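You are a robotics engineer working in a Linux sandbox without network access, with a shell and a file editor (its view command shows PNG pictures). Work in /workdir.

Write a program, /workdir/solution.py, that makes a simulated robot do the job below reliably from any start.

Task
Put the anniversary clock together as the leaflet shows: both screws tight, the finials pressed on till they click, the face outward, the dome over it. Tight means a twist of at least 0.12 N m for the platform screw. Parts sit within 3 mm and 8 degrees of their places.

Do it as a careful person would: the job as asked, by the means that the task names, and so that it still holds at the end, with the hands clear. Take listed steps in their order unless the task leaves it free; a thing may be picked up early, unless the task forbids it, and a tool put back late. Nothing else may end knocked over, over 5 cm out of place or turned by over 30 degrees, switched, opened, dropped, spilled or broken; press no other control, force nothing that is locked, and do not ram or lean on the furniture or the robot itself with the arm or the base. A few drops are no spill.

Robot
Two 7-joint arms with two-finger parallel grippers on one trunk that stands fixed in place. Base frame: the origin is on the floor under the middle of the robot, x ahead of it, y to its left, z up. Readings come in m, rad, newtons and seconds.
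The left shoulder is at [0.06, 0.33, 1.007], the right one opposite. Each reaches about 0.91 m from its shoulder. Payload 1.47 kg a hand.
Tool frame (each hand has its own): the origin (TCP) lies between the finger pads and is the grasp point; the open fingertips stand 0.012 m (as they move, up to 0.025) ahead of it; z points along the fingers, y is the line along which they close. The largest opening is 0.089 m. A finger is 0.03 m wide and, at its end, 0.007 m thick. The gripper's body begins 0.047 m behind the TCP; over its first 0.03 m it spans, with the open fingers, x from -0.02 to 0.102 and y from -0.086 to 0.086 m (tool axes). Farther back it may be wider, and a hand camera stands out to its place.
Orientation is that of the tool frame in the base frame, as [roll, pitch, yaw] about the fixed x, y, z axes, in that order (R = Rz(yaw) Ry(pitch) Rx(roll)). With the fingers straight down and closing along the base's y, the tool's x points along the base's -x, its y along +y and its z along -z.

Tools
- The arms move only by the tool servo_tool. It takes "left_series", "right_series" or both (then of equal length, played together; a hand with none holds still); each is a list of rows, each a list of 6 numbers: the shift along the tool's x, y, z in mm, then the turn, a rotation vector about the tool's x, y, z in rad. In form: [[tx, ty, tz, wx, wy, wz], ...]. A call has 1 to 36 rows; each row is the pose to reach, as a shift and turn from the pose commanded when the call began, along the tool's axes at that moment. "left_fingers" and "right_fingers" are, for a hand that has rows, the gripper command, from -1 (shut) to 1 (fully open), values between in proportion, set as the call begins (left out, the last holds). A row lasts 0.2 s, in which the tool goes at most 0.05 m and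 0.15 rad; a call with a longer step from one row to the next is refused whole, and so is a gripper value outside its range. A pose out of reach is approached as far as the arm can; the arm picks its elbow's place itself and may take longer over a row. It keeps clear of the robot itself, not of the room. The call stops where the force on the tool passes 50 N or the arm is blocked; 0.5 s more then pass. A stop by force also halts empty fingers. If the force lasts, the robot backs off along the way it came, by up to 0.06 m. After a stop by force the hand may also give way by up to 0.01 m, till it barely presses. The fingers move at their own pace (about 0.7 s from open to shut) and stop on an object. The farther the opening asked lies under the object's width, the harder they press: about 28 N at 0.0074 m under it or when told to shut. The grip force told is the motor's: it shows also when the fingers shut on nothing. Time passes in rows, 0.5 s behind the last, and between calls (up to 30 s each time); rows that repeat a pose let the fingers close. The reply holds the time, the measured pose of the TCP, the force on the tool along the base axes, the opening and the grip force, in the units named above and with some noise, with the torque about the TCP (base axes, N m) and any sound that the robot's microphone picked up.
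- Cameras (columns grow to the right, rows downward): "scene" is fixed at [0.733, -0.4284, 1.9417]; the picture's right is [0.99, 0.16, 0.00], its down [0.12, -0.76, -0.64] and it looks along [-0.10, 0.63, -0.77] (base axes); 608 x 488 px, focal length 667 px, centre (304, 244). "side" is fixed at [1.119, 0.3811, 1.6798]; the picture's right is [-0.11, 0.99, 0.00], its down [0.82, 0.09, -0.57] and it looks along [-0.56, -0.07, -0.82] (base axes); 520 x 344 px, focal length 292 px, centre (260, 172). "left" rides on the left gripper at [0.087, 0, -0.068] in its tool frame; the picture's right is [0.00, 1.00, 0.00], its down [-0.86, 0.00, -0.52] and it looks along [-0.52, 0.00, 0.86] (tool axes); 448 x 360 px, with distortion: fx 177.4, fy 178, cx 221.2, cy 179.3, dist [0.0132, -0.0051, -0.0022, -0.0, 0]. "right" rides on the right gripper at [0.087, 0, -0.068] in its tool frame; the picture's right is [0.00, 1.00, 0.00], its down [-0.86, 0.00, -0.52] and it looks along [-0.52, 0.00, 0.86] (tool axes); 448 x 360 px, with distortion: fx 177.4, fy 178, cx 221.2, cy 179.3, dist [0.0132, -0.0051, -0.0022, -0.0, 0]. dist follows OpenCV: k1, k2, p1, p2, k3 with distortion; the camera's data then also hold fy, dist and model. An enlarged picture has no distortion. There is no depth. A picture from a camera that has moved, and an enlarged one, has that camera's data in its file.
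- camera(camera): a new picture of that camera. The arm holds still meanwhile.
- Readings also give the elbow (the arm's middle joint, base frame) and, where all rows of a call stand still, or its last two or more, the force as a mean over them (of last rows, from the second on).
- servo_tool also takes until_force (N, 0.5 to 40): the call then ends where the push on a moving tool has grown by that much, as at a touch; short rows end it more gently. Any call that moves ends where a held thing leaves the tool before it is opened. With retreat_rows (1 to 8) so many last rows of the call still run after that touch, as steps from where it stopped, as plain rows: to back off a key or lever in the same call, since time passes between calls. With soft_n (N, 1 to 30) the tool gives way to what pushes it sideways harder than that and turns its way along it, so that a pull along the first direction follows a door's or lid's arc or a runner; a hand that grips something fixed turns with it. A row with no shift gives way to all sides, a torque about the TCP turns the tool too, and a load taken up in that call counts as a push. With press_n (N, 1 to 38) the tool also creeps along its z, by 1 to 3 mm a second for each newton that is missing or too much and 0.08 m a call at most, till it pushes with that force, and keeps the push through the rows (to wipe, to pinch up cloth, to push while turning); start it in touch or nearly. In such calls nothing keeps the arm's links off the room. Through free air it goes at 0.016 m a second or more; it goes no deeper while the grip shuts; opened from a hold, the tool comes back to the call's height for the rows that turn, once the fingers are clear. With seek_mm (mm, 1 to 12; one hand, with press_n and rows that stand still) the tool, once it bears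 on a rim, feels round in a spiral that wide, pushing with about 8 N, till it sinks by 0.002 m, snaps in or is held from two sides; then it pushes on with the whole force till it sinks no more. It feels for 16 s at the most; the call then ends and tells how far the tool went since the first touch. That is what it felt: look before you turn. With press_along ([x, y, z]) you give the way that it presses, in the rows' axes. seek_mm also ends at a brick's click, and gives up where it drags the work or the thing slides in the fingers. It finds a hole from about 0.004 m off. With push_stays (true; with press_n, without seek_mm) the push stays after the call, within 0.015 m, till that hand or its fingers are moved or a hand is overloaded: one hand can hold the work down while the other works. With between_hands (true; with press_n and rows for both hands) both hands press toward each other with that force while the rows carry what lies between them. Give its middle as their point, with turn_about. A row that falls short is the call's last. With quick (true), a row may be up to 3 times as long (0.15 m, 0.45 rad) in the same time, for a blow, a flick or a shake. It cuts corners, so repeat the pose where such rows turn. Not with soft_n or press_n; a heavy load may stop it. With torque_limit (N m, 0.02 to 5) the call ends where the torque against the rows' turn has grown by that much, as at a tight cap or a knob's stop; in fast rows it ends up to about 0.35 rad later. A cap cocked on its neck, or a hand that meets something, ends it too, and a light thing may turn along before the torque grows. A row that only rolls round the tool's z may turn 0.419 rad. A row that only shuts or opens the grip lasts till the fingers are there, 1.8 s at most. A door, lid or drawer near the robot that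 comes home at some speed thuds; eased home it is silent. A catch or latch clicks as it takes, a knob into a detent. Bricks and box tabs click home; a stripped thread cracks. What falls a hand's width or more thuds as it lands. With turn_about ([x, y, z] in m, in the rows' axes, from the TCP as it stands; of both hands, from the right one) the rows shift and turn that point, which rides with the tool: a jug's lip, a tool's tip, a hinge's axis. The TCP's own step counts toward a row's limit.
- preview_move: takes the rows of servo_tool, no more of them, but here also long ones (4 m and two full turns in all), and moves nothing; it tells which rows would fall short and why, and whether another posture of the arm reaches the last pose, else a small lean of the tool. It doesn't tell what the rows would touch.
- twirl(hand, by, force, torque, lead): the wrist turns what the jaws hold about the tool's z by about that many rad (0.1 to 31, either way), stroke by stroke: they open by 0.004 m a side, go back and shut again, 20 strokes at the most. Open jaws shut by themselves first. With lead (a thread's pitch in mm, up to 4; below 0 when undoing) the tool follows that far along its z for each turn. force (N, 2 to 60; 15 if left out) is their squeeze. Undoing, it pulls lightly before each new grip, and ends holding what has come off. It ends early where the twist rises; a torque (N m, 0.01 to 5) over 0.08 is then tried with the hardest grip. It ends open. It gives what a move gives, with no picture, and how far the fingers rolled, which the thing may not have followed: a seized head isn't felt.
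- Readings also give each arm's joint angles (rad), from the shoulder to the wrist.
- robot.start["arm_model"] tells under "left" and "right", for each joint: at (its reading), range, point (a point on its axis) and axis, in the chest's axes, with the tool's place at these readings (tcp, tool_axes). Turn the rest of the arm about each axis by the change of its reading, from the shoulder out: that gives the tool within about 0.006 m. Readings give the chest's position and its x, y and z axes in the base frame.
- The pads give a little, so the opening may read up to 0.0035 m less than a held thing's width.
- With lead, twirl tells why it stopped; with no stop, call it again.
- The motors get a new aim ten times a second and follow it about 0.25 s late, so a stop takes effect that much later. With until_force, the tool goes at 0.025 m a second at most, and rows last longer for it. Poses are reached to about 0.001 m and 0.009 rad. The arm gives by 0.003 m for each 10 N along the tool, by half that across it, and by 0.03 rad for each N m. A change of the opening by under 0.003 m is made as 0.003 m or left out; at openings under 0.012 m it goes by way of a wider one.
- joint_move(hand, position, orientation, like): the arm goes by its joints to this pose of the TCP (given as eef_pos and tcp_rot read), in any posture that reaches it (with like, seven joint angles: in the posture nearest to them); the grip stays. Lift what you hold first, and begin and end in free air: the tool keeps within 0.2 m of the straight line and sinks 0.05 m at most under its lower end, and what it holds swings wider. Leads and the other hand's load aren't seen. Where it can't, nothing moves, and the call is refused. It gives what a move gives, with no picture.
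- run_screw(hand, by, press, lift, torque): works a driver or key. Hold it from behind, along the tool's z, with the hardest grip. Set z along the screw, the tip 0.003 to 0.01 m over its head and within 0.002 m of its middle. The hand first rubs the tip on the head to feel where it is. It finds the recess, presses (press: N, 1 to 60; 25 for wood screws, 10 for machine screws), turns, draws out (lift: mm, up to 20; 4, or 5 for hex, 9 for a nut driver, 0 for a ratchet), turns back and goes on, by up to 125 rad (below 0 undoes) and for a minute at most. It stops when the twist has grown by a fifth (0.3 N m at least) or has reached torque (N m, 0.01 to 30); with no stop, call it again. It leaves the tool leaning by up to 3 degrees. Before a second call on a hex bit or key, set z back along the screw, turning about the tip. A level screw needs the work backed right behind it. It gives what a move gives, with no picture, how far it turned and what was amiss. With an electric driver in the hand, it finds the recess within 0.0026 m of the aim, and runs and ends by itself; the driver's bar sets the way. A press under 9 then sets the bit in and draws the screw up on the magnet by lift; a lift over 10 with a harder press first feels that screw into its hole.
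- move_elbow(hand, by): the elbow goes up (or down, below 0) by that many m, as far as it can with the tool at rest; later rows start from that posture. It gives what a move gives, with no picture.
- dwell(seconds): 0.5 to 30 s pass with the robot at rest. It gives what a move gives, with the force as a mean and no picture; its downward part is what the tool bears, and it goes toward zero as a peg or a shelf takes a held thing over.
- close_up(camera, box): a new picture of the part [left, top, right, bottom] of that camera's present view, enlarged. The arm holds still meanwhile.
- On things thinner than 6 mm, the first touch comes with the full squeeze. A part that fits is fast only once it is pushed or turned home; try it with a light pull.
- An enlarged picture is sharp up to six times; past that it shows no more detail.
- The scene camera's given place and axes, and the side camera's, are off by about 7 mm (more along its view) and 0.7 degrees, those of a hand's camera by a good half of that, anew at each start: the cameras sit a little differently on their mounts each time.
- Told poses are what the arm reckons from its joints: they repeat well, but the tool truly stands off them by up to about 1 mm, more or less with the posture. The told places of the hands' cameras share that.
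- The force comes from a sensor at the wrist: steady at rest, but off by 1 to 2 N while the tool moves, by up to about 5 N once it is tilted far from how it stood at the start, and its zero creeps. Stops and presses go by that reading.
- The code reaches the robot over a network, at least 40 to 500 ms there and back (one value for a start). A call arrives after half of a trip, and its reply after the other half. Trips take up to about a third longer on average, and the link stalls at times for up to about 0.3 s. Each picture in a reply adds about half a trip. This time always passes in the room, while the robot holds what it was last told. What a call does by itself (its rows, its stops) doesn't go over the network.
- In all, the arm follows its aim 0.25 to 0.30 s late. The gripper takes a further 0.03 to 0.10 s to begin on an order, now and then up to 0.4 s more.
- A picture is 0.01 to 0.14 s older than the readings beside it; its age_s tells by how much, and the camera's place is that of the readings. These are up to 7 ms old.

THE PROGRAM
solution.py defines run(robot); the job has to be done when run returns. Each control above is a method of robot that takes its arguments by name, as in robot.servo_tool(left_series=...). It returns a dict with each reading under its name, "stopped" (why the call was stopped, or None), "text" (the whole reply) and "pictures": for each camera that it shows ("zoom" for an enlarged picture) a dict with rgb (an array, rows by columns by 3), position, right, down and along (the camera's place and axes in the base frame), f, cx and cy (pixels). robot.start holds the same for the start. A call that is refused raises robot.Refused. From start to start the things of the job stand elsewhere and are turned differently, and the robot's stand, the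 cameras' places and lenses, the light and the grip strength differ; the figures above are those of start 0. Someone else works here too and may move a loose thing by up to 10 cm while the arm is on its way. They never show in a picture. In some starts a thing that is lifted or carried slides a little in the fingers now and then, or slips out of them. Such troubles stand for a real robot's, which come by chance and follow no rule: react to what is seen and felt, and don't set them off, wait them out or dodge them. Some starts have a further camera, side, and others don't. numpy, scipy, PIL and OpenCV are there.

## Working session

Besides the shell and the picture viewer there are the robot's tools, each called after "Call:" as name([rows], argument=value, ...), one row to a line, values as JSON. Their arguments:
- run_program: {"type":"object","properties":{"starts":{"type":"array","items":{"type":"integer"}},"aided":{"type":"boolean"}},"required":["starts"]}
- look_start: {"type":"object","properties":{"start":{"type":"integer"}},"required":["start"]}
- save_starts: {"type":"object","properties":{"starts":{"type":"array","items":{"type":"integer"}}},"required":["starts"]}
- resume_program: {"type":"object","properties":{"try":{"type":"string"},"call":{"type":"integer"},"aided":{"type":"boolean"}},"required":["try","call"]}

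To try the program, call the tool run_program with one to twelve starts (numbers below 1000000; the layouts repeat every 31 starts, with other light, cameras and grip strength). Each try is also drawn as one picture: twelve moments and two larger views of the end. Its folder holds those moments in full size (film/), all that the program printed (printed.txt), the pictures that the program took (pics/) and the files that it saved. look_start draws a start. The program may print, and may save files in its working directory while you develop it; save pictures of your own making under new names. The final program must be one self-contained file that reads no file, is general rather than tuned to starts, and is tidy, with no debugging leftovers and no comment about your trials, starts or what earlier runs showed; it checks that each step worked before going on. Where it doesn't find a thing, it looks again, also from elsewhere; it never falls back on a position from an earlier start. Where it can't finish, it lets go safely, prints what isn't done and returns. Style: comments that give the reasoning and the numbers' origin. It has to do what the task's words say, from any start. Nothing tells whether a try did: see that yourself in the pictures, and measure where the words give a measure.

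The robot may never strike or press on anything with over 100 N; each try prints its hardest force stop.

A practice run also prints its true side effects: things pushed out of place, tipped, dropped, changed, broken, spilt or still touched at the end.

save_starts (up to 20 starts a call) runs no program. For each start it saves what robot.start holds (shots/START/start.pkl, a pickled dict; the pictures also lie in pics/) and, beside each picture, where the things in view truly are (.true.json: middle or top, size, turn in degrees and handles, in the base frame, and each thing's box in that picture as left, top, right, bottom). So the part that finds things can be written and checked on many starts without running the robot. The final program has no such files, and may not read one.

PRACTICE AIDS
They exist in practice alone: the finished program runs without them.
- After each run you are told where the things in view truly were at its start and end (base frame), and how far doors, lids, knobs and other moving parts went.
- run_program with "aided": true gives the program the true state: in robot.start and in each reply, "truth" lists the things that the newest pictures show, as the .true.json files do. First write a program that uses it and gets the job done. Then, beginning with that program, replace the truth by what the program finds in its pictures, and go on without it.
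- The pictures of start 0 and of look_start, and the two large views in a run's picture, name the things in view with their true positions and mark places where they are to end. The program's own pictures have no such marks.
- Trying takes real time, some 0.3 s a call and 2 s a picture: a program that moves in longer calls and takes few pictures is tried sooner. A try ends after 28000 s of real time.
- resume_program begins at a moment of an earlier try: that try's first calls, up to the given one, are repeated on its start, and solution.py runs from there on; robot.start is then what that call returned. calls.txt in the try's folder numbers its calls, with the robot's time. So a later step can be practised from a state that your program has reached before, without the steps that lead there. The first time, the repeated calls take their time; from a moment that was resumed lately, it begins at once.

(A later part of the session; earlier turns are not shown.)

```bash
cd /workdir; cat src/h_hands.py | tail -n +331
```

```text
        aloft = (lowest[:, 2] - self.world.ground(lowest)).min() > 0.004 and arm.held[0].solid is WEIGHT
        why = arm.go(tool(0 if aloft else -0.003), step=1.5 * MM, until_force=3)
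        self.note("set down", bool(why), (arm.pose[:3, 3] - tool(0)[:3, 3]) * 1000)
        self.let_go(arm)
        if arm.plan.grip.rough:    # it may have tipped over
            self.surveyed = False

    def note(self, *what):
        pass


# ---------------------------------------------------------------- taking stock

DESK = 0.74     # a desk's usual height; only for the first search, after which it is measured


class Scout(Hands):
    def __init__(self, robot):
        super().__init__(robot)
        self.base, self.vantages, self.sightings = None, {}, []
        self.blanks = []    # places where a close look did not bear out a find

    def glance(self):
        """Find the boards roughly, with all cameras as they stand."""
        pictures = self.robot.start["pictures"]
        for _ in range(3):
            poses = find_boards([View(picture, Eye()) for picture in pictures.values()], DESK + BOARD_THICK)
            if poses:
                self.world = World(DESK)
                self.world.boards = [Thing(solid, T) for solid, T in zip((LEFT_BOARD, RIGHT_BOARD), poses)]
                self.settle_in()
                return
            pictures = {name: self.robot.camera(camera=name)["pictures"][name] for name in pictures}
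        raise Trouble("the two boards are nowhere to be seen")

    def settle_in(self):
        """Each hand rests above everything, and as far to its own side as the walls allow.

        Where the robot stands askew to the table, the nearer arm has room behind it, back to the other shoulder.
        """
        ahead = [apply(inv(self.world.centre), arm.shoulder)[1] for arm in self.arms]
        for arm, own in zip(self.arms, ahead):
            arm.rear += max(own - min(ahead) - 0.1, 0)
            rests = [arm.posed(arm.shoulder + 0.4 * level(np.sign(arm.shoulder[1]) * bearing) + 0.2 * UP, -UP, 0)
                     for bearing in np.arange(0.3, -0.45, -0.1)]
            arm.rest = max(rests, key=lambda T: min(self.room(arm, extra=()).free(arm, T, FULL_OPENING), 0.015))

    def nearer_arm(self, point):
        return min(self.arms, key=lambda arm: norm(arm.shoulder - point))

    def sight_fingers(self, arm, opening):
        """The fingers are the camera's best yardstick: they stand at a known place, right where the work is."""
        arm.grip(opening)
        view = self.snap(arm, apply(arm.pose, [0, 0, 0.008]), opening / 2 + 0.022)
        (solid, pose), view.hidden_by = view.hidden_by[0], []
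        self.sightings.append(Sighting(solid, pose, belief([1e-5] * 6), [view]))

    def overview(self, afresh):
        """Two panoramas of each third of the table, the outer ones by their own hands; afresh, from other sides than before."""
        views, thirds = [], [apply(self.world.centre, [along, 0.02, 0]) for along in (-0.28, 0, 0.28)]
        for k in sorted(range(3), key=lambda k: min(norm(thirds[k] - arm.pose[:3, 3]) for arm in self.arms)):
            arm = [self.arms[0], self.nearer_arm(thirds[1]), self.arms[1]][k]
            earlier = self.vantages.get(k, [])[-2:] if afresh else []
            for opening in (0.05, 0.02):
                self.take_post(arm, thirds[k], 0.02, earlier, distance=0.42, slant=0.4, bearings=(-0.25,))
                views.append(self.panorama(arm))
                earlier.append(views[-1].pose)
                if k not in self.vantages:
                    self.sight_fingers(arm, opening)
            self.vantages[k] = earlier
        return views

    def measure_boards(self, views):
        world = self.world
        poses = find_boards(views, world.table + BOARD_THICK) or [board.pose for board in world.boards]
        prior = belief([0.02, 0.02, 1e-4 if self.base else 0.02, 1e-3, 1e-3, 0.1])
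        if self.base:
            for board, pose in zip(world.boards, poses):
                board.pose = fit(board.solid, pose, views, prior, reach=0.012, rounds=6)[0]
            return
        boards = [Sighting(board.solid, pose, prior, views) for board, pose in zip(world.boards, poses)]
        calibrate(boards, 0.014)
        self.sightings += boards
        calibrate(self.sightings, 0.006)
        # A board's dark side blends with its edge, which makes it seem a millimetre lower than it is.
        self.set_table(np.mean([board.pose[2, 3] for board in boards]) + MM - BOARD_THICK, boards)
        around = np.vstack([apply(board.pose, 1.15 * board.solid.cloud) for board in boards])
        for eye in {view.eye for view in views}:
            samples = [view.tones[..., 2][tuple(pixels[view.inside(pixels)].astype(int).T[::-1])]
                       for view in views if view.eye is eye for pixels in [view.project(around)]]
            eye.table_red = np.percentile(np.concatenate(samples), 40)

    def set_table(self, height, boards):
        self.world.table = height
        for board, seen in zip(self.world.boards, boards):
            board.pose = raised(seen.pose, height + BOARD_THICK - seen.pose[2, 3])

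    def sight_base(self, base):
        """The base's pose by three close views. Only its rods and what is on them tell its turn, so every turn is tried."""
        arm, views = self.nearer_arm(base.middle), []
        for _ in range(3):
            views.append(self.look(arm, base.middle, 0.075, views))
        load = [(thing.solid, inv(base.pose) @ thing.pose) for thing in self.world.parts if thing.host]
        upper = Solid([Piece(apply(T, piece.points) / MM, piece.stuff)
                       for solid, T in [(RODS, np.eye(4))] + load for piece in solid.pieces])
        near = self.world.near(base.middle, 0.15, [thing for thing in self.world.parts if thing.host or thing is base])
        pose, share = fit(DISC, upright(base.pose), views, belief([0.005] * 3 + [1e-3] * 3), near, 4 * MM)
        if share < 0.4:
            raise Trouble("the base is not where it was")
        pose, share = max((fit(upper, pose @ turn(z=yaw), views, belief([2e-4] * 3 + [1e-3, 1e-3, 0.1]), [(DISC, pose)], rounds=3)
                           for yaw in np.radians(np.arange(-90, 90, 6))), key=lambda fitted: fitted[1])
        self.note("base turn", Thing(upper, pose), pose, views, share, to_row(inv(base.pose) @ pose) * 1000)
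        if share < 0.3:
            raise Trouble("the base's rods are not to be seen")
        return pose, views

    def adopt_base(self, base):
        """The close views of the base also settle the table's height and the rest of the camera's offset."""
        pose, views = self.sight_base(base)
        boards, prior, others = self.sightings[-2:], belief([0.005, 0.005, 0.005, 1e-3, 1e-3, 0.1]), []
        with contextlib.suppress(Trouble):
            for _ in range(3):
                others.append(self.look(self.other(self.nearer_arm(base.middle)), base.middle, 0.075, others))
        # Each arm has its own errors, so each gets its own pose of the base.
        self.sightings += [Sighting(BASE, pose, prior, seen) for seen in (others, views)]
        calibrate(self.sightings, 3 * MM)
        calibrate(self.sightings, 2 * MM)
        self.note("bases", (self.sightings[-1].pose - self.sightings[-2].pose)[:3, 3] * 1000, len(others), [to_row(arm.eye.offset) * 1000 for arm in self.arms])
        base.pose = self.sightings[-1].pose
        self.set_table(base.pose[2, 3], boards)
        self.base, self.sightings = base, []

    def follow_base(self, pose, noise):
        """Believe a new pose of the base only if it differs by more than the noise of the views that gave it."""
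        ends = [(s * ROD * MM, 0, 0) for s in SIDES]
        if lengths((apply(pose, ends) - apply(self.base.pose, ends))[:, :2]).max() > noise:
            self.world.shift_with_load(self.base, raised(pose, self.base.pose[2, 3] - pose[2, 3]))

    def survey(self, afresh=False):
        """Find anew where everything is; only what is already fitted on the base is kept."""
        world = self.world
        world.doubt()
        views = self.overview(afresh)
        self.measure_boards(views)
        self.take_stock(views)
        if len(world.parts) < sum(kind.count for kind in KINDS.values()) or not world.scenery:
            self.take_stock(views + self.overview(True))
        if not (world.scenery and self.loose(KINDS["base"]) and any(thing.solid is DOME for thing in world.parts)):
            raise Trouble("the base, the dome or the leaflet is nowhere to be seen")
        world.unseen = 0.0
        if self.base:
            self.follow_base(self.sight_base(self.base)[0], MM)
        else:
            self.adopt_base(self.loose(KINDS["base"])[0])

    def take_stock(self, views):
        world = self.world
        coarse = Search(world, views, world.centre[:3, 3], 0.7, 4 * MM)
        world.top = coarse.table_top()
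        coarse.keep_to(world.top)
        for board in world.boards:
            coarse.explain(board)
        world.scenery = list(filter(None, [coarse.leaflet()])) or world.scenery
        screws, world.parts = self.loose(KINDS["screw"]), [thing for thing in world.parts if thing.host]
        search = Search(world, views, world.centre[:3, 3], 0.6, 1.5 * MM)
        search.keep_to(world.top, *world.scenery)
        for thing in world.boards + world.scenery:
            search.explain(thing, 2 * MM if thing in world.boards else 8 * MM)

        base = next(search.parts([KINDS["base"]]), None)
        if self.base:
            if base:    # its turn doesn't show from afar
                self.follow_base(shift(*(base.pose - self.base.pose)[:3, 3]) @ self.base.pose, 3 * MM)
            base = self.base
        world.parts += [base] if base else []
        for thing in world.parts:
            search.explain(thing)
        dome = search.dome()
        small = [kind for name, kind in KINDS.items() if name not in ("base", "dome")]
        for thing in itertools.chain(filter(None, [dome]), search.parts(small)):
            world.parts.append(thing)
            search.explain(thing)
        # A screw that has been left alone is easily overlooked from afar, so it stays believed in for a while.
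        for screw in screws:
            screw.share -= 0.1
            if self.credit(screw) > 0.35 and all(norm(screw.middle - other.middle) > 0.015 for other in self.loose(screw.kind)):
                world.parts.append(screw)
        # Finds beyond the kit's count are glints or shadows: the least clear go, and those that failed a close look.
        for kind in small:
            found = sorted((thing for thing in world.parts if thing.kind is kind), key=self.credit, reverse=True)
            for thing in found[kind.count:]:
                world.parts.remove(thing)
        self.note("survey", views)

    def credit(self, thing):
        too_far = norm((thing.middle - self.nearer_arm(thing.middle).shoulder)[:2]) > 0.9
        return thing.share + 9 * bool(thing.host) - 0.3 * (too_far + sum(norm(thing.middle - place) < 0.01 for place in self.blanks))

    def loose(self, kind):
        return [thing for thing in self.world.parts if thing.kind is kind and not thing.host]

    def examine(self, arm, thing):
        """Settle a part's pose from two sides, and from a third if those leave doubt."""
        views = []
        for enough in (None, 0.62, 0.4):
            views.append(self.look(arm, thing.middle, thing.solid.radius, views,
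                                   facing=thing.pose[:3, 1] if thing.solid is FACE else UP))
            if enough:
                pose, share = self.likeliest_pose(thing, views)
                self.note("examine", thing, pose, views, share)
                if share > enough or share > 0.4 and thing.solid.radius > 0.02:
                    thing.pose = pose
                    return views
        self.blanks.append(thing.middle)
        thing.share = 0.0
        raise Trouble(f"the {thing.kind.name} is not where it was")

    def spots_near(self, thing, views):
        """Where these close views show something unexplained; a fit by edges only finds what is within a few mm."""
        search = Search(self.world, views, thing.middle, 0.03, 0.6 * MM)
        for other in self.world.things:
            if other is not thing and norm(other.middle - thing.middle) < other.solid.radius + 0.07:
                search.explain(other, MM)
        return search.sites()

    def likeliest_pose(self, thing, views):
        """Try the other ways of lying too, which look alike from afar."""
        def merit(fitted):
            # Hidden within a holder, a part would need hardly an edge to fit. And a screw's plain underside is little
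            # more than the flange's rim, which fits an upright screw as well.
            plain = thing.solid is SCREW and fitted[0][2, 2] < -0.9
            steepness = 200 if thing.solid.radius < 0.015 else 100
            return fitted[1] - steepness * max(self.world.sunk(thing, fitted[0]) - 1.5 * MM, 0) - 0.1 * plain

        kind, turns = thing.kind, spins(2) if thing.solid is FACE else spins(1)
        pose, _ = max((self.refit(thing, views, reach=4 * MM, pose=raised(thing.pose @ spin, lift))
                       for lift in (0, 0.006, -0.006) for spin in turns), key=merit)
        middle = pose @ shift(*thing.solid.middle)
        rivals = [pose, thing.pose]
        if kind.name in ("weight", "screw"):
            rivals += [shift(*middle[:3, 3] - apply(T, thing.solid.middle)) @ T for T in rough_poses(kind, 3)]
            places = [thing.middle, middle[:3, 3], *self.spots_near(thing, views)[:2]]
            if len(views) > 2:    # two views left doubt, so search more widely
                places += [thing.middle + 3.5 * MM * level(way) for way in np.arange(6) * np.pi / 3]
            for _ in range(2):    # even in a wrong rest, the best fit comes nearer to the right place
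                fits = [self.refit(thing, views, self.resting_belief(T), 3 * MM, shift(*place[:2], self.world.ground(place)) @ T)
                        for T in rough_poses(kind, 3) for place in places]
                rivals += [T for T, _ in fits]
                places = [apply(max(fits, key=merit)[0], thing.solid.middle)]
        elif kind.name == "movement":
            rivals.append(middle @ turn(z=np.pi) @ shift(*-thing.solid.middle))
        elif kind.name == "platform":    # its faces differ only by the pins, which can't fail to show if they are on top
            down, up = sorted((pose, pose @ shift(z=PLATFORM_THICK * MM) @ turn(x=np.pi)), key=lambda T: T[2, 2])
            pins = fit(PLATE_PINS, up, views, belief([5e-4] * 3 + [0.01] * 3), [(PLATE, up)], 1.5 * MM)[1]
            self.note("pins", pins)
            rivals = [up if pins > 0.35 else down]
        pose, share = max((self.refit(thing, views, self.resting_belief(T), 1.5 * MM, T) for T in rivals), key=merit)
        # A part that stands nearly upright stands quite upright, unless that fits clearly worse.
        if abs(pose[2, 2]) > 0.99:
            about = shift(*apply(pose, thing.solid.middle))
            level_pose = about @ swing(np.sign(pose[2, 2]) * pose[:3, 2], UP) @ inv(about) @ pose
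            level_pose, level_share = self.refit(thing, views, FLAT, MM, level_pose)
            if level_share > share - 0.04:
                pose, share = level_pose, level_share
        return pose, merit((pose, share))
```

```bash
cd /workdir; cat src/i_job.py | head -400
```

```text
# ---------------------------------------------------------------- the job

TIGHT = 0.19    # N m; well over the 0.12 asked for, but short of the 0.3 at which the whole clock turns along


class Seat:
    """Where a part goes on its host, and how far above that place it meets its socket, pin or rod (mm)."""

    def __init__(self, name, host, place, entry, clear=None):
        self.kind, self.host, self.offset = KINDS[name], host, shift(*np.array(place) * MM)
        self.entry, self.clear = entry * MM, (clear or entry) * MM    # from clear up it can move sideways
        self.release = SHANK * MM - 0.6 * MM if name == "screw" else 0.0    # a screw is let go before it is in
        self.catch = 1.6 * MM if name == "finial" else 0.0    # a finial stays that high till it is pressed home
        self.thing, self.snug, self.tight = None, False, False


def leaflet_steps():
    platform = PLINTH + PILLAR_HEIGHT
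    return [Seat("pendulum", "base", (0, 0, PLINTH), 7),
            *[Seat("weight", "pendulum", (x * ARM_PIN, y * ARM_PIN, ARM_TOP), 13.3)
              for x, y in ((1, 1), (-1, -1), (1, -1), (-1, 1))],
            *[Seat("pillar", "base", (s * ROD, 0, PLINTH), ROD_TOP - PLINTH) for s in SIDES],
            Seat("platform", "base", (0, 0, platform), ROD_TOP - platform),
            *[Seat("screw", "base", (s * ROD, 0, platform + PLATFORM_THICK - SHANK), SHANK) for s in SIDES],
            Seat("movement", "platform", (0, 0, PLATFORM_THICK), 8.3),
            *[Seat("finial", "movement", (s * 17, 2, CASE_TOP), 6.5) for s in SIDES],
            Seat("face", "movement", (0, -13, 3), 18.3),
            Seat("dome", "base", (0, 0, LEDGE), PLINTH - LEDGE, 150)]


def laid_level(thing):
    """The same pose for a round part, spun so that its y axis is level: pads then close level on it too."""
    T = thing.pose
    if thing.kind.round and abs(T[2, 2]) < 0.9995:
        return frame(T[:3, 3], T[:3, 2], UP)
    return T


def grounded(solid, pose):
    """A part's attitude as a rest: with its middle over the origin, and just clear of height zero."""
    return shift(*-apply(pose, solid.middle)[:2], MM - apply(pose, solid.points)[:, 2].min()) @ pose


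def topples(pose):
    """Ways to stand a platform that has fallen over on an end or an edge, so that it tips onto its flat underside."""
    along = unit(pose[:3, 0] * [1, 1, 0])
    swings = [0.45 * along] + [by * np.cross(UP, along) for by in (1.85, 2.0, 2.15)]
    for T in (grounded(PLATFORM, turn(*s * by) @ pose) for by in swings for s in SIDES):
        if T[2, 2] > 0.2:    # it falls away from its pins, and is to land in the middle of its spot
            yield shift(*0.65 * apply(T, PLATFORM.middle)[2] * unit(T[:3, 2] * [1, 1, 0])) @ T, 1 - 2 * T[2, 2]


class Planner(Scout):
    def __init__(self, robot):
        super().__init__(robot)
        self.seats = leaflet_steps()
        self.screws = [seat for seat in self.seats if seat.kind.name == "screw"]
        self.cradle = None    # how the screwdriver lay on its board
        self.detours = 0      # since a part was last fitted; each makes the next one less welcome
        self.latest = None    # the plan being carried out

    def host(self, seat):
        return next((other.thing for other in self.seats if other.kind.name == seat.host), self.base)

    def goal(self, seat):
        return self.host(seat).pose @ seat.offset

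    def takes(self, arm, thing, grips, skew=0.0):
        """With a skew, the fingers come wider open and turned by that much, and swing the part round as they close."""
        about, poses = shift(*thing.middle), laid_level(thing) @ thing.kind.symmetry
        poses = np.concatenate([about @ turn(z=yaw) @ inv(about) @ poses for yaw in {skew, -skew}])
        spare = OPEN_BY + 1.4 * min(thing.solid.radius, 0.025) * np.sin(skew)
        return Stances(arm, self.room(arm, [thing]), grips, poses, 0.04, spare, 10 * skew)

    def puts(self, arm, things, seat):
        # From low down the camera sees neither pin nor hole.
        grips = [g for g in seat.kind.grips if not g.point[0] and g.camera_high and (seat.kind.name != "screw" or g.axial)]
        turns = spins(2) if seat.kind.name == "movement" else seat.kind.symmetry
        poses, costs = raised(self.goal(seat), seat.release) @ turns, 0.0
        if seat.kind.name == "movement":
            # It fits either way round; but with its front turned right away, the wrist can't bring the face round to it.
            for face in self.loose(KINDS["face"]):
                away = unit((poses[0, :3, 3] - self.nearer_arm(face.middle).shoulder) * [1, 1, 0])
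                costs = np.where(-poses[:, :3, 1] @ away > 0.7, np.inf, 0)
        costs = costs + np.array([[4 * max(-g.pose[2, 0] - 0.4, 0)] for g in grips])
        return Stances(arm, self.room(arm, things), grips, poses, seat.clear + 0.025, LET_GO_BY, costs)

    def spots(self, thing, arms, away_from):
        """Free, flat places on the table where these arms work at ease, and their costs."""
        world = self.world
        radius = max(lengths(apply(rest, thing.solid.points)[:, :2]).max() for rest in thing.kind.rests)
        # Clear of the walls, and no nearer to the table's edge than the boards are: a round part may roll.
        grid = np.array(list(itertools.product(np.arange(radius - 0.6, 0.6 - radius, 0.01),
                                               np.arange(radius - 0.13, 0.25, 0.01), [0])))
        places, rim = apply(world.centre, grid), ConvexHull(world.top).equations
        places[:, 2] = world.ground(places)
        points = Room(world, [thing]).fine
        room = cKDTree(points[:, :2]).query(places[:, :2])[0] - radius
        tall = cKDTree(points[points[:, 2] > world.table + 0.05, :2]).query(places[:, :2])[0] - radius
        cost = (10 * np.maximum(0.04 - room, 0) + 8 * np.maximum(0.11 - tall, 0) + 5 * np.maximum(-0.06 - grid[:, 1], 0)
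                + 10 * np.maximum(np.abs(grid[:, 0]) - 0.4, 0) + 0.5 * lengths(places - thing.middle))
        cost[(room < 0.006) | ((places[:, :2] @ rim[:, :2].T + rim[:, 2]).max(1) > -radius - 0.02)] = np.inf
        for arm in arms:
            cost += 12 * np.maximum(lengths((places - arm.shoulder)[:, :2]) - 0.62 - 2 * radius, 0)
        for other in away_from:    # and off the side from which a hand comes to it
            near = other.middle + np.outer([0, 0.06, 0.12], unit(self.nearer_arm(other.middle).shoulder - other.middle))
            apart = lengths((places[:, None] - near)[..., :2]).min(1)
            cost += 15 * np.maximum(0.06 + 2 * radius + 0.8 * other.solid.radius - apart, 0)
        if away_from:
            cost[lengths((places - thing.middle)[:, :2]) < 0.05] = np.inf
        chosen = []
        for i in np.argsort(cost):
            if len(chosen) < 6 and np.isfinite(cost[i]) and all(norm(places[i] - places[k]) > 0.035 for k in chosen):
                chosen.append(i)
        return places[chosen], cost[chosen]

    @staticmethod
    def handier_rests(thing):
        """The ways to set a part down that are no worse than its present one, and their costs."""
        kind, now = thing.kind, thing.kind.nearest_rest(thing.pose)
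        rests = [(rest, 2.5 * k) for k, rest in enumerate(kind.rests[:now + 1])]
        # The fingers are 31 mm wide, so a small part that is turned far over hangs clear of the table and is let go there.
        if kind.name == "weight" and now:
            rests += [(raised(kind.rests[0], height * MM), height / 8) for height in (5, 8)]
        return rests

    def layings(self, arm, thing, grips, rests, fitter, away_from=(), onward=()):
        """The stances for setting a part down on a free spot, in one of these rests; onward are those at its seats."""
        kind, options = thing.kind, [(thing.pose, np.inf, 0)]
        for place, cost in zip(*self.spots(thing, {arm, fitter}, away_from)):
            to_fitter = unit((fitter.shoulder - place) * [1, 1, 0])
            for (rest, more), yaw, flip in itertools.product(rests, ROUND, spins(2) if kind.round else kind.symmetry):
                pose = shift(*place) @ yaw @ rest @ flip
                # A part that leans or lies is easiest to stand up if its top is toward the shoulder.
                askew = norm(pose[:2, 2]) - pose[:3, 2] @ to_fitter
                unchanged = angle(pose[:3, 2], thing.pose[:3, 2]) < 0.4 and norm(place - thing.middle) < 0.07
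                options.append((pose, cost + 4 * unchanged, more + 0.6 * askew))
        (poses, costs, awkward), room = map(np.array, zip(*options)), self.room(arm, [thing])
        # One that is left lying had better be able to go straight on to a seat from there.
        lying, ways = (poses[:, 2, 2] < 0.5) & bool(onward), []
        alike = kind.symmetry[np.abs(kind.symmetry[:, 1, 1]) > 0.999] if kind.round else kind.symmetry
        for taker, like in itertools.product(self.arms if lying.any() else (), alike):
            seats = [puts for puts in onward if puts.arm is taker]
            takes = Stances(taker, room, seats[0].grips, poses @ like, 0.04, OPEN_BY, np.where(lying, 0, np.inf))
            ways += [(takes, g, takes.grips[g].cost + min(puts.best(g)[0] for puts in seats))
                     for g in np.flatnonzero(np.isfinite(takes.bound + np.min([puts.bound for puts in seats], axis=0)))]
        awkward, costs = awkward + 2 * lying, costs + lying * self.detours
        hoped = np.where(lying, np.min([awkward] + [takes.rough[g] + rest for takes, g, rest in ways], axis=0), awkward)

        @functools.cache
        def let_down(k):
            best = awkward[k]
            for takes, g, rest in ways if lying[k] else ():
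                if takes.rough[g, k] + rest < best:
                    best = min(best, takes.cost(g, k, best - rest) + rest)
            return best - hoped[k]

        return Stances(arm, room, grips, poses, 0.03, grips[0].let_go_by, costs + hoped, let_down)

    def staging_plan(self, arm, thing, fitter, away_from=(), onward=()):
        """Set the part down in a handier rest, or at least at a handier place."""
        kind, plan = thing.kind, Plan()
        if thing.solid is SCREW and thing.pose[2, 2] < -0.9 and not away_from:
            plan = best_plan(thing, self.takes(arm, thing, BY_SHANK))
            plan.passes_to = best_plan(thing, self.layings(self.other(arm), thing, BY_FLANGE, self.handier_rests(thing)[:2], fitter))
            plan.cost += plan.passes_to.cost / 4    # there is no other way, so it need not be handy
            if plan.cost < 6:
                return plan
        puts = self.layings(arm, thing, kind.grips, self.handier_rests(thing), fitter, away_from, onward)
        swings = abs(thing.pose[2, 2]) < 0.99 if kind.round else kind.name != "platform"    # that one is too long
        for skew in (0, 0.3, 0.55):
            if plan.cost > puts.bound.min() + 10 * skew + 2 and (not skew or swings):
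                plan = cheapest([plan, best_plan(thing, self.takes(arm, thing, kind.grips, skew), puts)])
        if plan.cost > 12 and thing.solid.radius < 0.06:
            plan = cheapest([plan, self.rough_plan(arm, thing, fitter, away_from)])
        return cheapest([Plan(), plan])

    def rough_plan(self, arm, thing, fitter, away_from):
        """Get hold of a part anyhow, and bring it into the open."""
        floors, rests = set(self.world.ground(apply(thing.pose, thing.solid.points))), [(grounded(thing.solid, thing.pose), 3)]
        choice = [thing.solid.middle], ROUND, (0, 0.25, 0.5)
        if thing.solid is PLATFORM:
            choice = [thing.solid.middle + [x, 0, 0] for x in (0, -0.036, 0.036)], spins(2), (0, 0.3, 0.55, 0.8, 0.95, 1.1)
            rests += list(topples(thing.pose)) if thing.kind.nearest_rest(thing.pose) else []
        grips = [grip for floor in floors for grip in rough_grips(thing, floor, *choice)]
        if not grips:
            return Plan()
        room, puts = self.room(arm, [thing]), self.layings(arm, thing, grips, rests, fitter, away_from)
        return cheapest(best_plan(thing, Stances(arm, room, grips, thing.pose[None], 0.04, spare, cost), puts)
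                        for spare, cost in ((OPEN_BY, 0), (OPEN_BY / 2, 1)))

    def plan(self, arms, things, seats):
        """The next carry. Of like parts the most awkward goes first, while it still has the choice of seats.

        It goes straight to a seat if that is nearly as easy as the seat allows; else it is set down for a better grip.
        """
        puts = {(arm, seat): self.puts(arm, things, seat) for arm in self.arms for seat in seats}
        ideal, plans = cheapest(best_plan(None, put) for put in puts.values()), []
        for thing in things:
            takes = {arm: self.takes(arm, thing, puts[arm, seats[0]].grips) for arm in arms}
            plan = cheapest(best_plan(thing, takes[arm], puts[arm, seat], seat=seat) for arm in arms for seat in seats)
            if ideal.arm and plan.cost > ideal.cost + 2 + self.detours:
                detour = cheapest(self.staging_plan(arm, thing, ideal.arm, (), list(puts.values())) for arm in arms)
                detour.cost += ideal.cost + 1
                plan = detour if detour.cost + self.detours < plan.cost else plan
            plans.append(plan)
        plan = max(plans, key=lambda plan: plan.cost if plan.arm else 0)
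        self.note("plan", seats[0].kind.name, ideal.arm and ideal.arm.name, ideal.cost, plan.arm and plan.arm.name, plan.cost,
                  "direct" if plan.seat else "staged", plan.grip and to_row(inv(plan.grip.pose)) * 1000)
        return plan

    def aside_plan(self, arms, thing, wanted):
        """Out of the way of the wanted part above all, and of the clock and the other loose parts."""
        others = [other for other in self.world.parts if not other.host and other is not thing]
        return cheapest(self.staging_plan(arm, thing, arm, [wanted] + others) for arm in arms)

    def hindrance(self, thing, planning, cost):
        """A loose neighbour that, put aside, makes a plan much cheaper; alone if possible, else as the first of several."""
        parts = self.world.parts
        near = sorted((other for other in parts if not other.host and other not in (self.base, thing)),
                      key=lambda other: norm((other.middle - thing.middle)[:2]) - 1.8 * other.solid.radius)[:3]
        asides = [plan for other in near for plan in [self.aside_plan(self.arms, other, thing)] if plan.arm]
        for gone, aside in itertools.product(([], [plan.thing for plan in asides]), asides):
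            self.world.parts = [other for other in parts if other not in gone + [aside.thing]]
            self.world.parts.append(part(aside.thing.kind.name, aside.put))
            freed = planning(self.arms, [thing]).cost
            self.world.parts = parts
            self.note("without", aside.thing.kind.name, len(gone), cost, freed)
            if freed < cost - 3:
                return aside.thing
        return None

    def driver_plan(self, arms, driver):
        """How to take the driver and give it a stroke on each screw that is still to be tightened; with one hand if it can."""
        def strokes(arm, grips):
            return [Strokes(arm, self.room(arm, [driver]), grips, raised(self.goal(seat), 0.006) @ ROUND, 0.026, 0)
                    for seat in self.screws if not seat.tight]

        # With the camera on the handle's side, the handle would hide the blade.
        grips, plans = [g for g in driver.kind.grips if g.camera_high and g.pose[2, 0] < 0], []
        for arm in arms:
            passing = best_plan(driver, self.takes(arm, driver, BY_NECK))
            passing.passes_to = best_plan(driver, *strokes(self.other(arm), FROM_BEHIND))
            passing.cost += passing.passes_to.cost + 1
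            plans += [passing, best_plan(driver, self.takes(arm, driver, grips), *strokes(arm, grips))]
        plan = cheapest([Plan()] + plans)
        self.note("plan driver", plan.arm and plan.arm.name, plan.cost, plan.passes_to and plan.passes_to.cost, plan.grip and to_row(inv(plan.grip.pose)) * 1000)
        return plan

    def sweep_plan(self, thing):
        """A straight push with the shut fingers that brings a hemmed-in part into the open: arm, first and last pose."""
        world, best, (boxes, corners) = self.world, (np.inf, None), hand_shape(0.0)
        points, others = apply(thing.pose, thing.solid.cloud), cKDTree(Room(world, [thing]).fine)
        floor, rooms = world.ground(points).min(), {arm: self.room(arm, [thing]) for arm in self.arms}
        for arm, way in itertools.product(self.arms, ROUND[:, :3, 0]):
            # It must stay on its level, and not be driven into anything.
            passed, across = [points + s * way for s in (0.005, 0.01, 0.02, 0.03, 0.04)], np.cross(UP, way)
            free = [others.query(moved)[0].min() for moved in passed]
            if np.diff([others.query(points)[0].min()] + free)[:2].min() < -MM or (world.ground(passed) != floor).any():
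                continue
            for spin, lean, aside, height in itertools.product(spins(4), (0, 0.3, 0.6), (0, 4, -4, 8, -8), (2, 5)):
                z = np.sin(lean) * unit((thing.middle - arm.shoulder) * [1, 1, 0]) - np.cos(lean) * UP
                T = frame(thing.middle + aside * MM * across, z, way) @ spin @ shift(z=-fingertip(0))
                T = raised(T, floor + height * MM - apply(T, corners)[:, 2].min())
                path = [shift(*s * way) @ T for s in np.arange(-thing.solid.radius - 0.02, 0.021, 0.008)]
                path = [raised(path[0], 0.04), raised(path[0], 0.02)] + path
                cost = (arm.strain(np.array(path)).max() + 2 * lean + abs(aside) / 8 + height / 4
                        + tightness(min(free[2:]), 0.02, 0.003))
                if cost < best[0] and box_gaps(points, T, boxes[:1], 1)[0] < -2 * MM:
                    cost += tightness(min(min(rooms[arm].gap(P, boxes, corners)) for P in path), 4 * MM, MM)
                    best = min(best, (cost, (arm, path[2], path[-1])), key=lambda pair: pair[0])
        self.note("sweep", best[0])
        return best[1]

    def stowing_plan(self, arms, driver):
        grips, home = driver.kind.grips, self.world.boards[1].pose @ self.cradle
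        return cheapest(best_plan(driver, self.takes(arm, driver, grips),
                                  Stances(arm, self.room(arm, [driver]), grips, home @ ROUND, 0.03, LET_GO_BY))
                        for arm in arms)


class Fitter(Planner):
    HARD = 7    # a plan's cost from which it has several tight spots

    def take(self, things, planning, clearings=2):
        """Choose a part and a grip, look closely, choose the grip again by what was seen, and pick the part up."""
        if not things:
            raise Trouble("the part is nowhere to be seen")
        first = planning(self.arms, things)
        thing = first.thing or things[0]
        views = self.examine(first.arm or self.nearer_arm(thing.middle), thing)
        if thing.solid is SCREWDRIVER and self.cradle is None:
            self.cradle = inv(self.world.boards[1].pose) @ thing.pose
        plan = planning([first.arm], [thing]) if first.arm else first
        if plan.cost > first.cost + 1 or not plan.arm:
            plan = planning(self.arms, [thing])
        other = clearings and plan.cost > self.HARD and self.hindrance(thing, planning, plan.cost)
        if other:
            aside = self.take([other], lambda arms, _: self.aside_plan(arms, other, thing), 0)
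            self.set_down(aside.arm, aside.put)
            return self.take([thing], planning, clearings - 1)
        if not plan.arm:
            if clearings and thing.solid.radius < 0.02 and self.sweep_out(thing):
                return self.take([thing], planning, clearings - 1)
            raise Trouble(f"no hand can take the {thing.kind.name} as it lay")
        self.latest = plan
        self.pick(plan, views)
        return self.hand_over(plan.arm).plan if plan.passes_to else plan

    def sweep_out(self, thing):
        sweep = self.sweep_plan(thing)
        if sweep:
            arm, first, last = sweep
            self.travel(arm, raised(first, 0.04), raised(first, 0.02), opening=0)
            why = arm.go(first, last, step=3 * MM, until_force=4)
            self.note("swept", why, (arm.pose - last)[:3, 3] * 1000)
            self.move(arm, raised(arm.aim, 0.04), step=0.015)
            thing.pose = shift(*0.012 * unit((last - first)[:3, 3])) @ thing.pose    # if it has not rolled off sooner
        return bool(sweep)

    def lay_aside(self, arm):
        """Set a held part down on any free spot: in one of its rests if the arm can, else just as it hangs."""
        (thing, held), grip = arm.held, arm.plan.grip
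        thing.pose = arm.pose @ held
        rests = [(rest, k) for k, rest in enumerate(thing.kind.rests)] + [(grounded(thing.solid, thing.pose), 6)]
        plan = best_plan(thing, self.layings(arm, thing, [Grip(inv(held), grip.point, grip.width, 0)], rests, arm))
        if plan.arm:
            self.set_down(arm, plan.put, look=False)

    def free_hands(self):
        """After a trouble: put down what a hand still holds, and get the fingers up and away from the work."""
        self.world.doubt()
        for remedy in (self.feel_hold, lambda arm: self.put_back(arm, look=False), self.lay_aside, self.lay_aside):
            for arm in self.arms:
                with contextlib.suppress(Trouble):
                    if arm.held:
                        remedy(arm)
        for arm in self.arms:
            with contextlib.suppress(Trouble):
                if not arm.held and (arm.aim[2, 3] < self.world.table + 0.22 or self.other(arm).held):
                    arm.grip(arm.opening + OPEN_BY)
                    arm.go(backed(arm.aim, 0.04), step=0.01, until_force=12)

    def bring(self, seats):
        """One carry: to one of these like seats, or to a place for a better grip."""
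        if len(self.loose(seats[0].kind)) < len(seats) and self.search_seats(seats):
            return
        if seats[0].kind.name in ("platform", "movement"):    # these hide the rods once they are in the hand
            self.sight_rods()
        plan = self.take(self.loose(seats[0].kind), lambda arms, things: self.plan(arms, things, seats))
        if plan.seat:
            self.insert(plan.arm, plan.seat)
            self.detours = 0
        else:
            self.set_down(plan.arm, plan.put)
            self.detours += 1

    def search_seats(self, seats):
        """A part that is missing from the table may have dropped onto its place. Returns whether one sits there well."""
        for seat in seats:
            goal, views = self.goal(seat), []
            thing = part(seat.kind.name, goal)
            for _ in range(2):
                views.append(self.look(self.nearer_arm(thing.middle), thing.middle, thing.solid.radius + 0.004, views))
            thing.pose, share = max((self.refit(thing, views, FREE, 2 * MM, raised(goal, lift))
                                     for lift in np.arange(0, min(seat.entry, 0.012) + 0.003, 0.003)), key=lambda fitted: fitted[1])
            self.note("on seat", thing, thing.pose, views, share, to_row(inv(goal) @ thing.pose) * 1000)
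            if share > 0.62 and all(norm(other.middle - thing.middle) > 0.005 for other in self.loose(seat.kind)):
                self.world.parts.append(thing)
                off = (thing.pose - goal)[:3, 3]
                if (norm(off[:2]) < 1.2 * MM and angle(thing.pose[:3, 2], UP) < 0.1
                        and off[2] < (SHANK + 0.3 if seat in self.screws else 2) * MM):
                    thing.pose, thing.host, seat.thing = goal, self.host(seat), thing
                    return True
        return False

    def glimpse(self, arm, point, radius):
        view = self.snap(arm, point, radius)
        view.hidden_by += [(thing.solid, view.tool @ pose) for thing, pose in filter(None, [arm.held])]
        return view

    def measure_host(self, arm, seat):
        """Fit what this seat is on in the held part's own view, so that the camera's errors cancel."""
        base, host = self.base, self.host(seat)
        if host.solid in (BASE, PENDULUM):    # from higher seats the base is hidden
            # Only its rods tell how the round base is turned, and the pillars hide them.
            bare = not any(other.thing for other in self.seats if other.kind.name == "pillar")
            self.follow(arm, base, [0, 0, 0.035], 0.085, [0.002, 0.002, 2e-4, 1e-3, 1e-3, 0.02 if bare else 5e-4])
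        if host is not base:
            doubt = [6e-4, 6e-4, 2e-4, 0.003, 0.003, 0.06] if host.solid is PENDULUM else [0.001, 0.001, 2e-4, 0.003, 0.003, 0.02]
            self.follow(arm, host, host.solid.middle * [1, 1, 0.7], host.solid.radius * 0.85, doubt)

    def follow(self, arm, thing, place, radius, doubt):
        view = self.glimpse(arm, apply(thing.pose, place), radius)
        pose, share = self.refit(thing, [view], belief(doubt), 2.5 * MM)
        self.note("host", thing, pose, [view], share, to_row(inv(thing.pose) @ pose) * 1000)
        if share < 0.27:
            raise Trouble(f"the {thing.kind.name} is not where it was")
        carrier = thing if thing.solid is PENDULUM else self.base    # all else sits on pins, with hardly any play
        self.world.shift_with_load(carrier, pose @ inv(thing.pose) @ carrier.pose)
```

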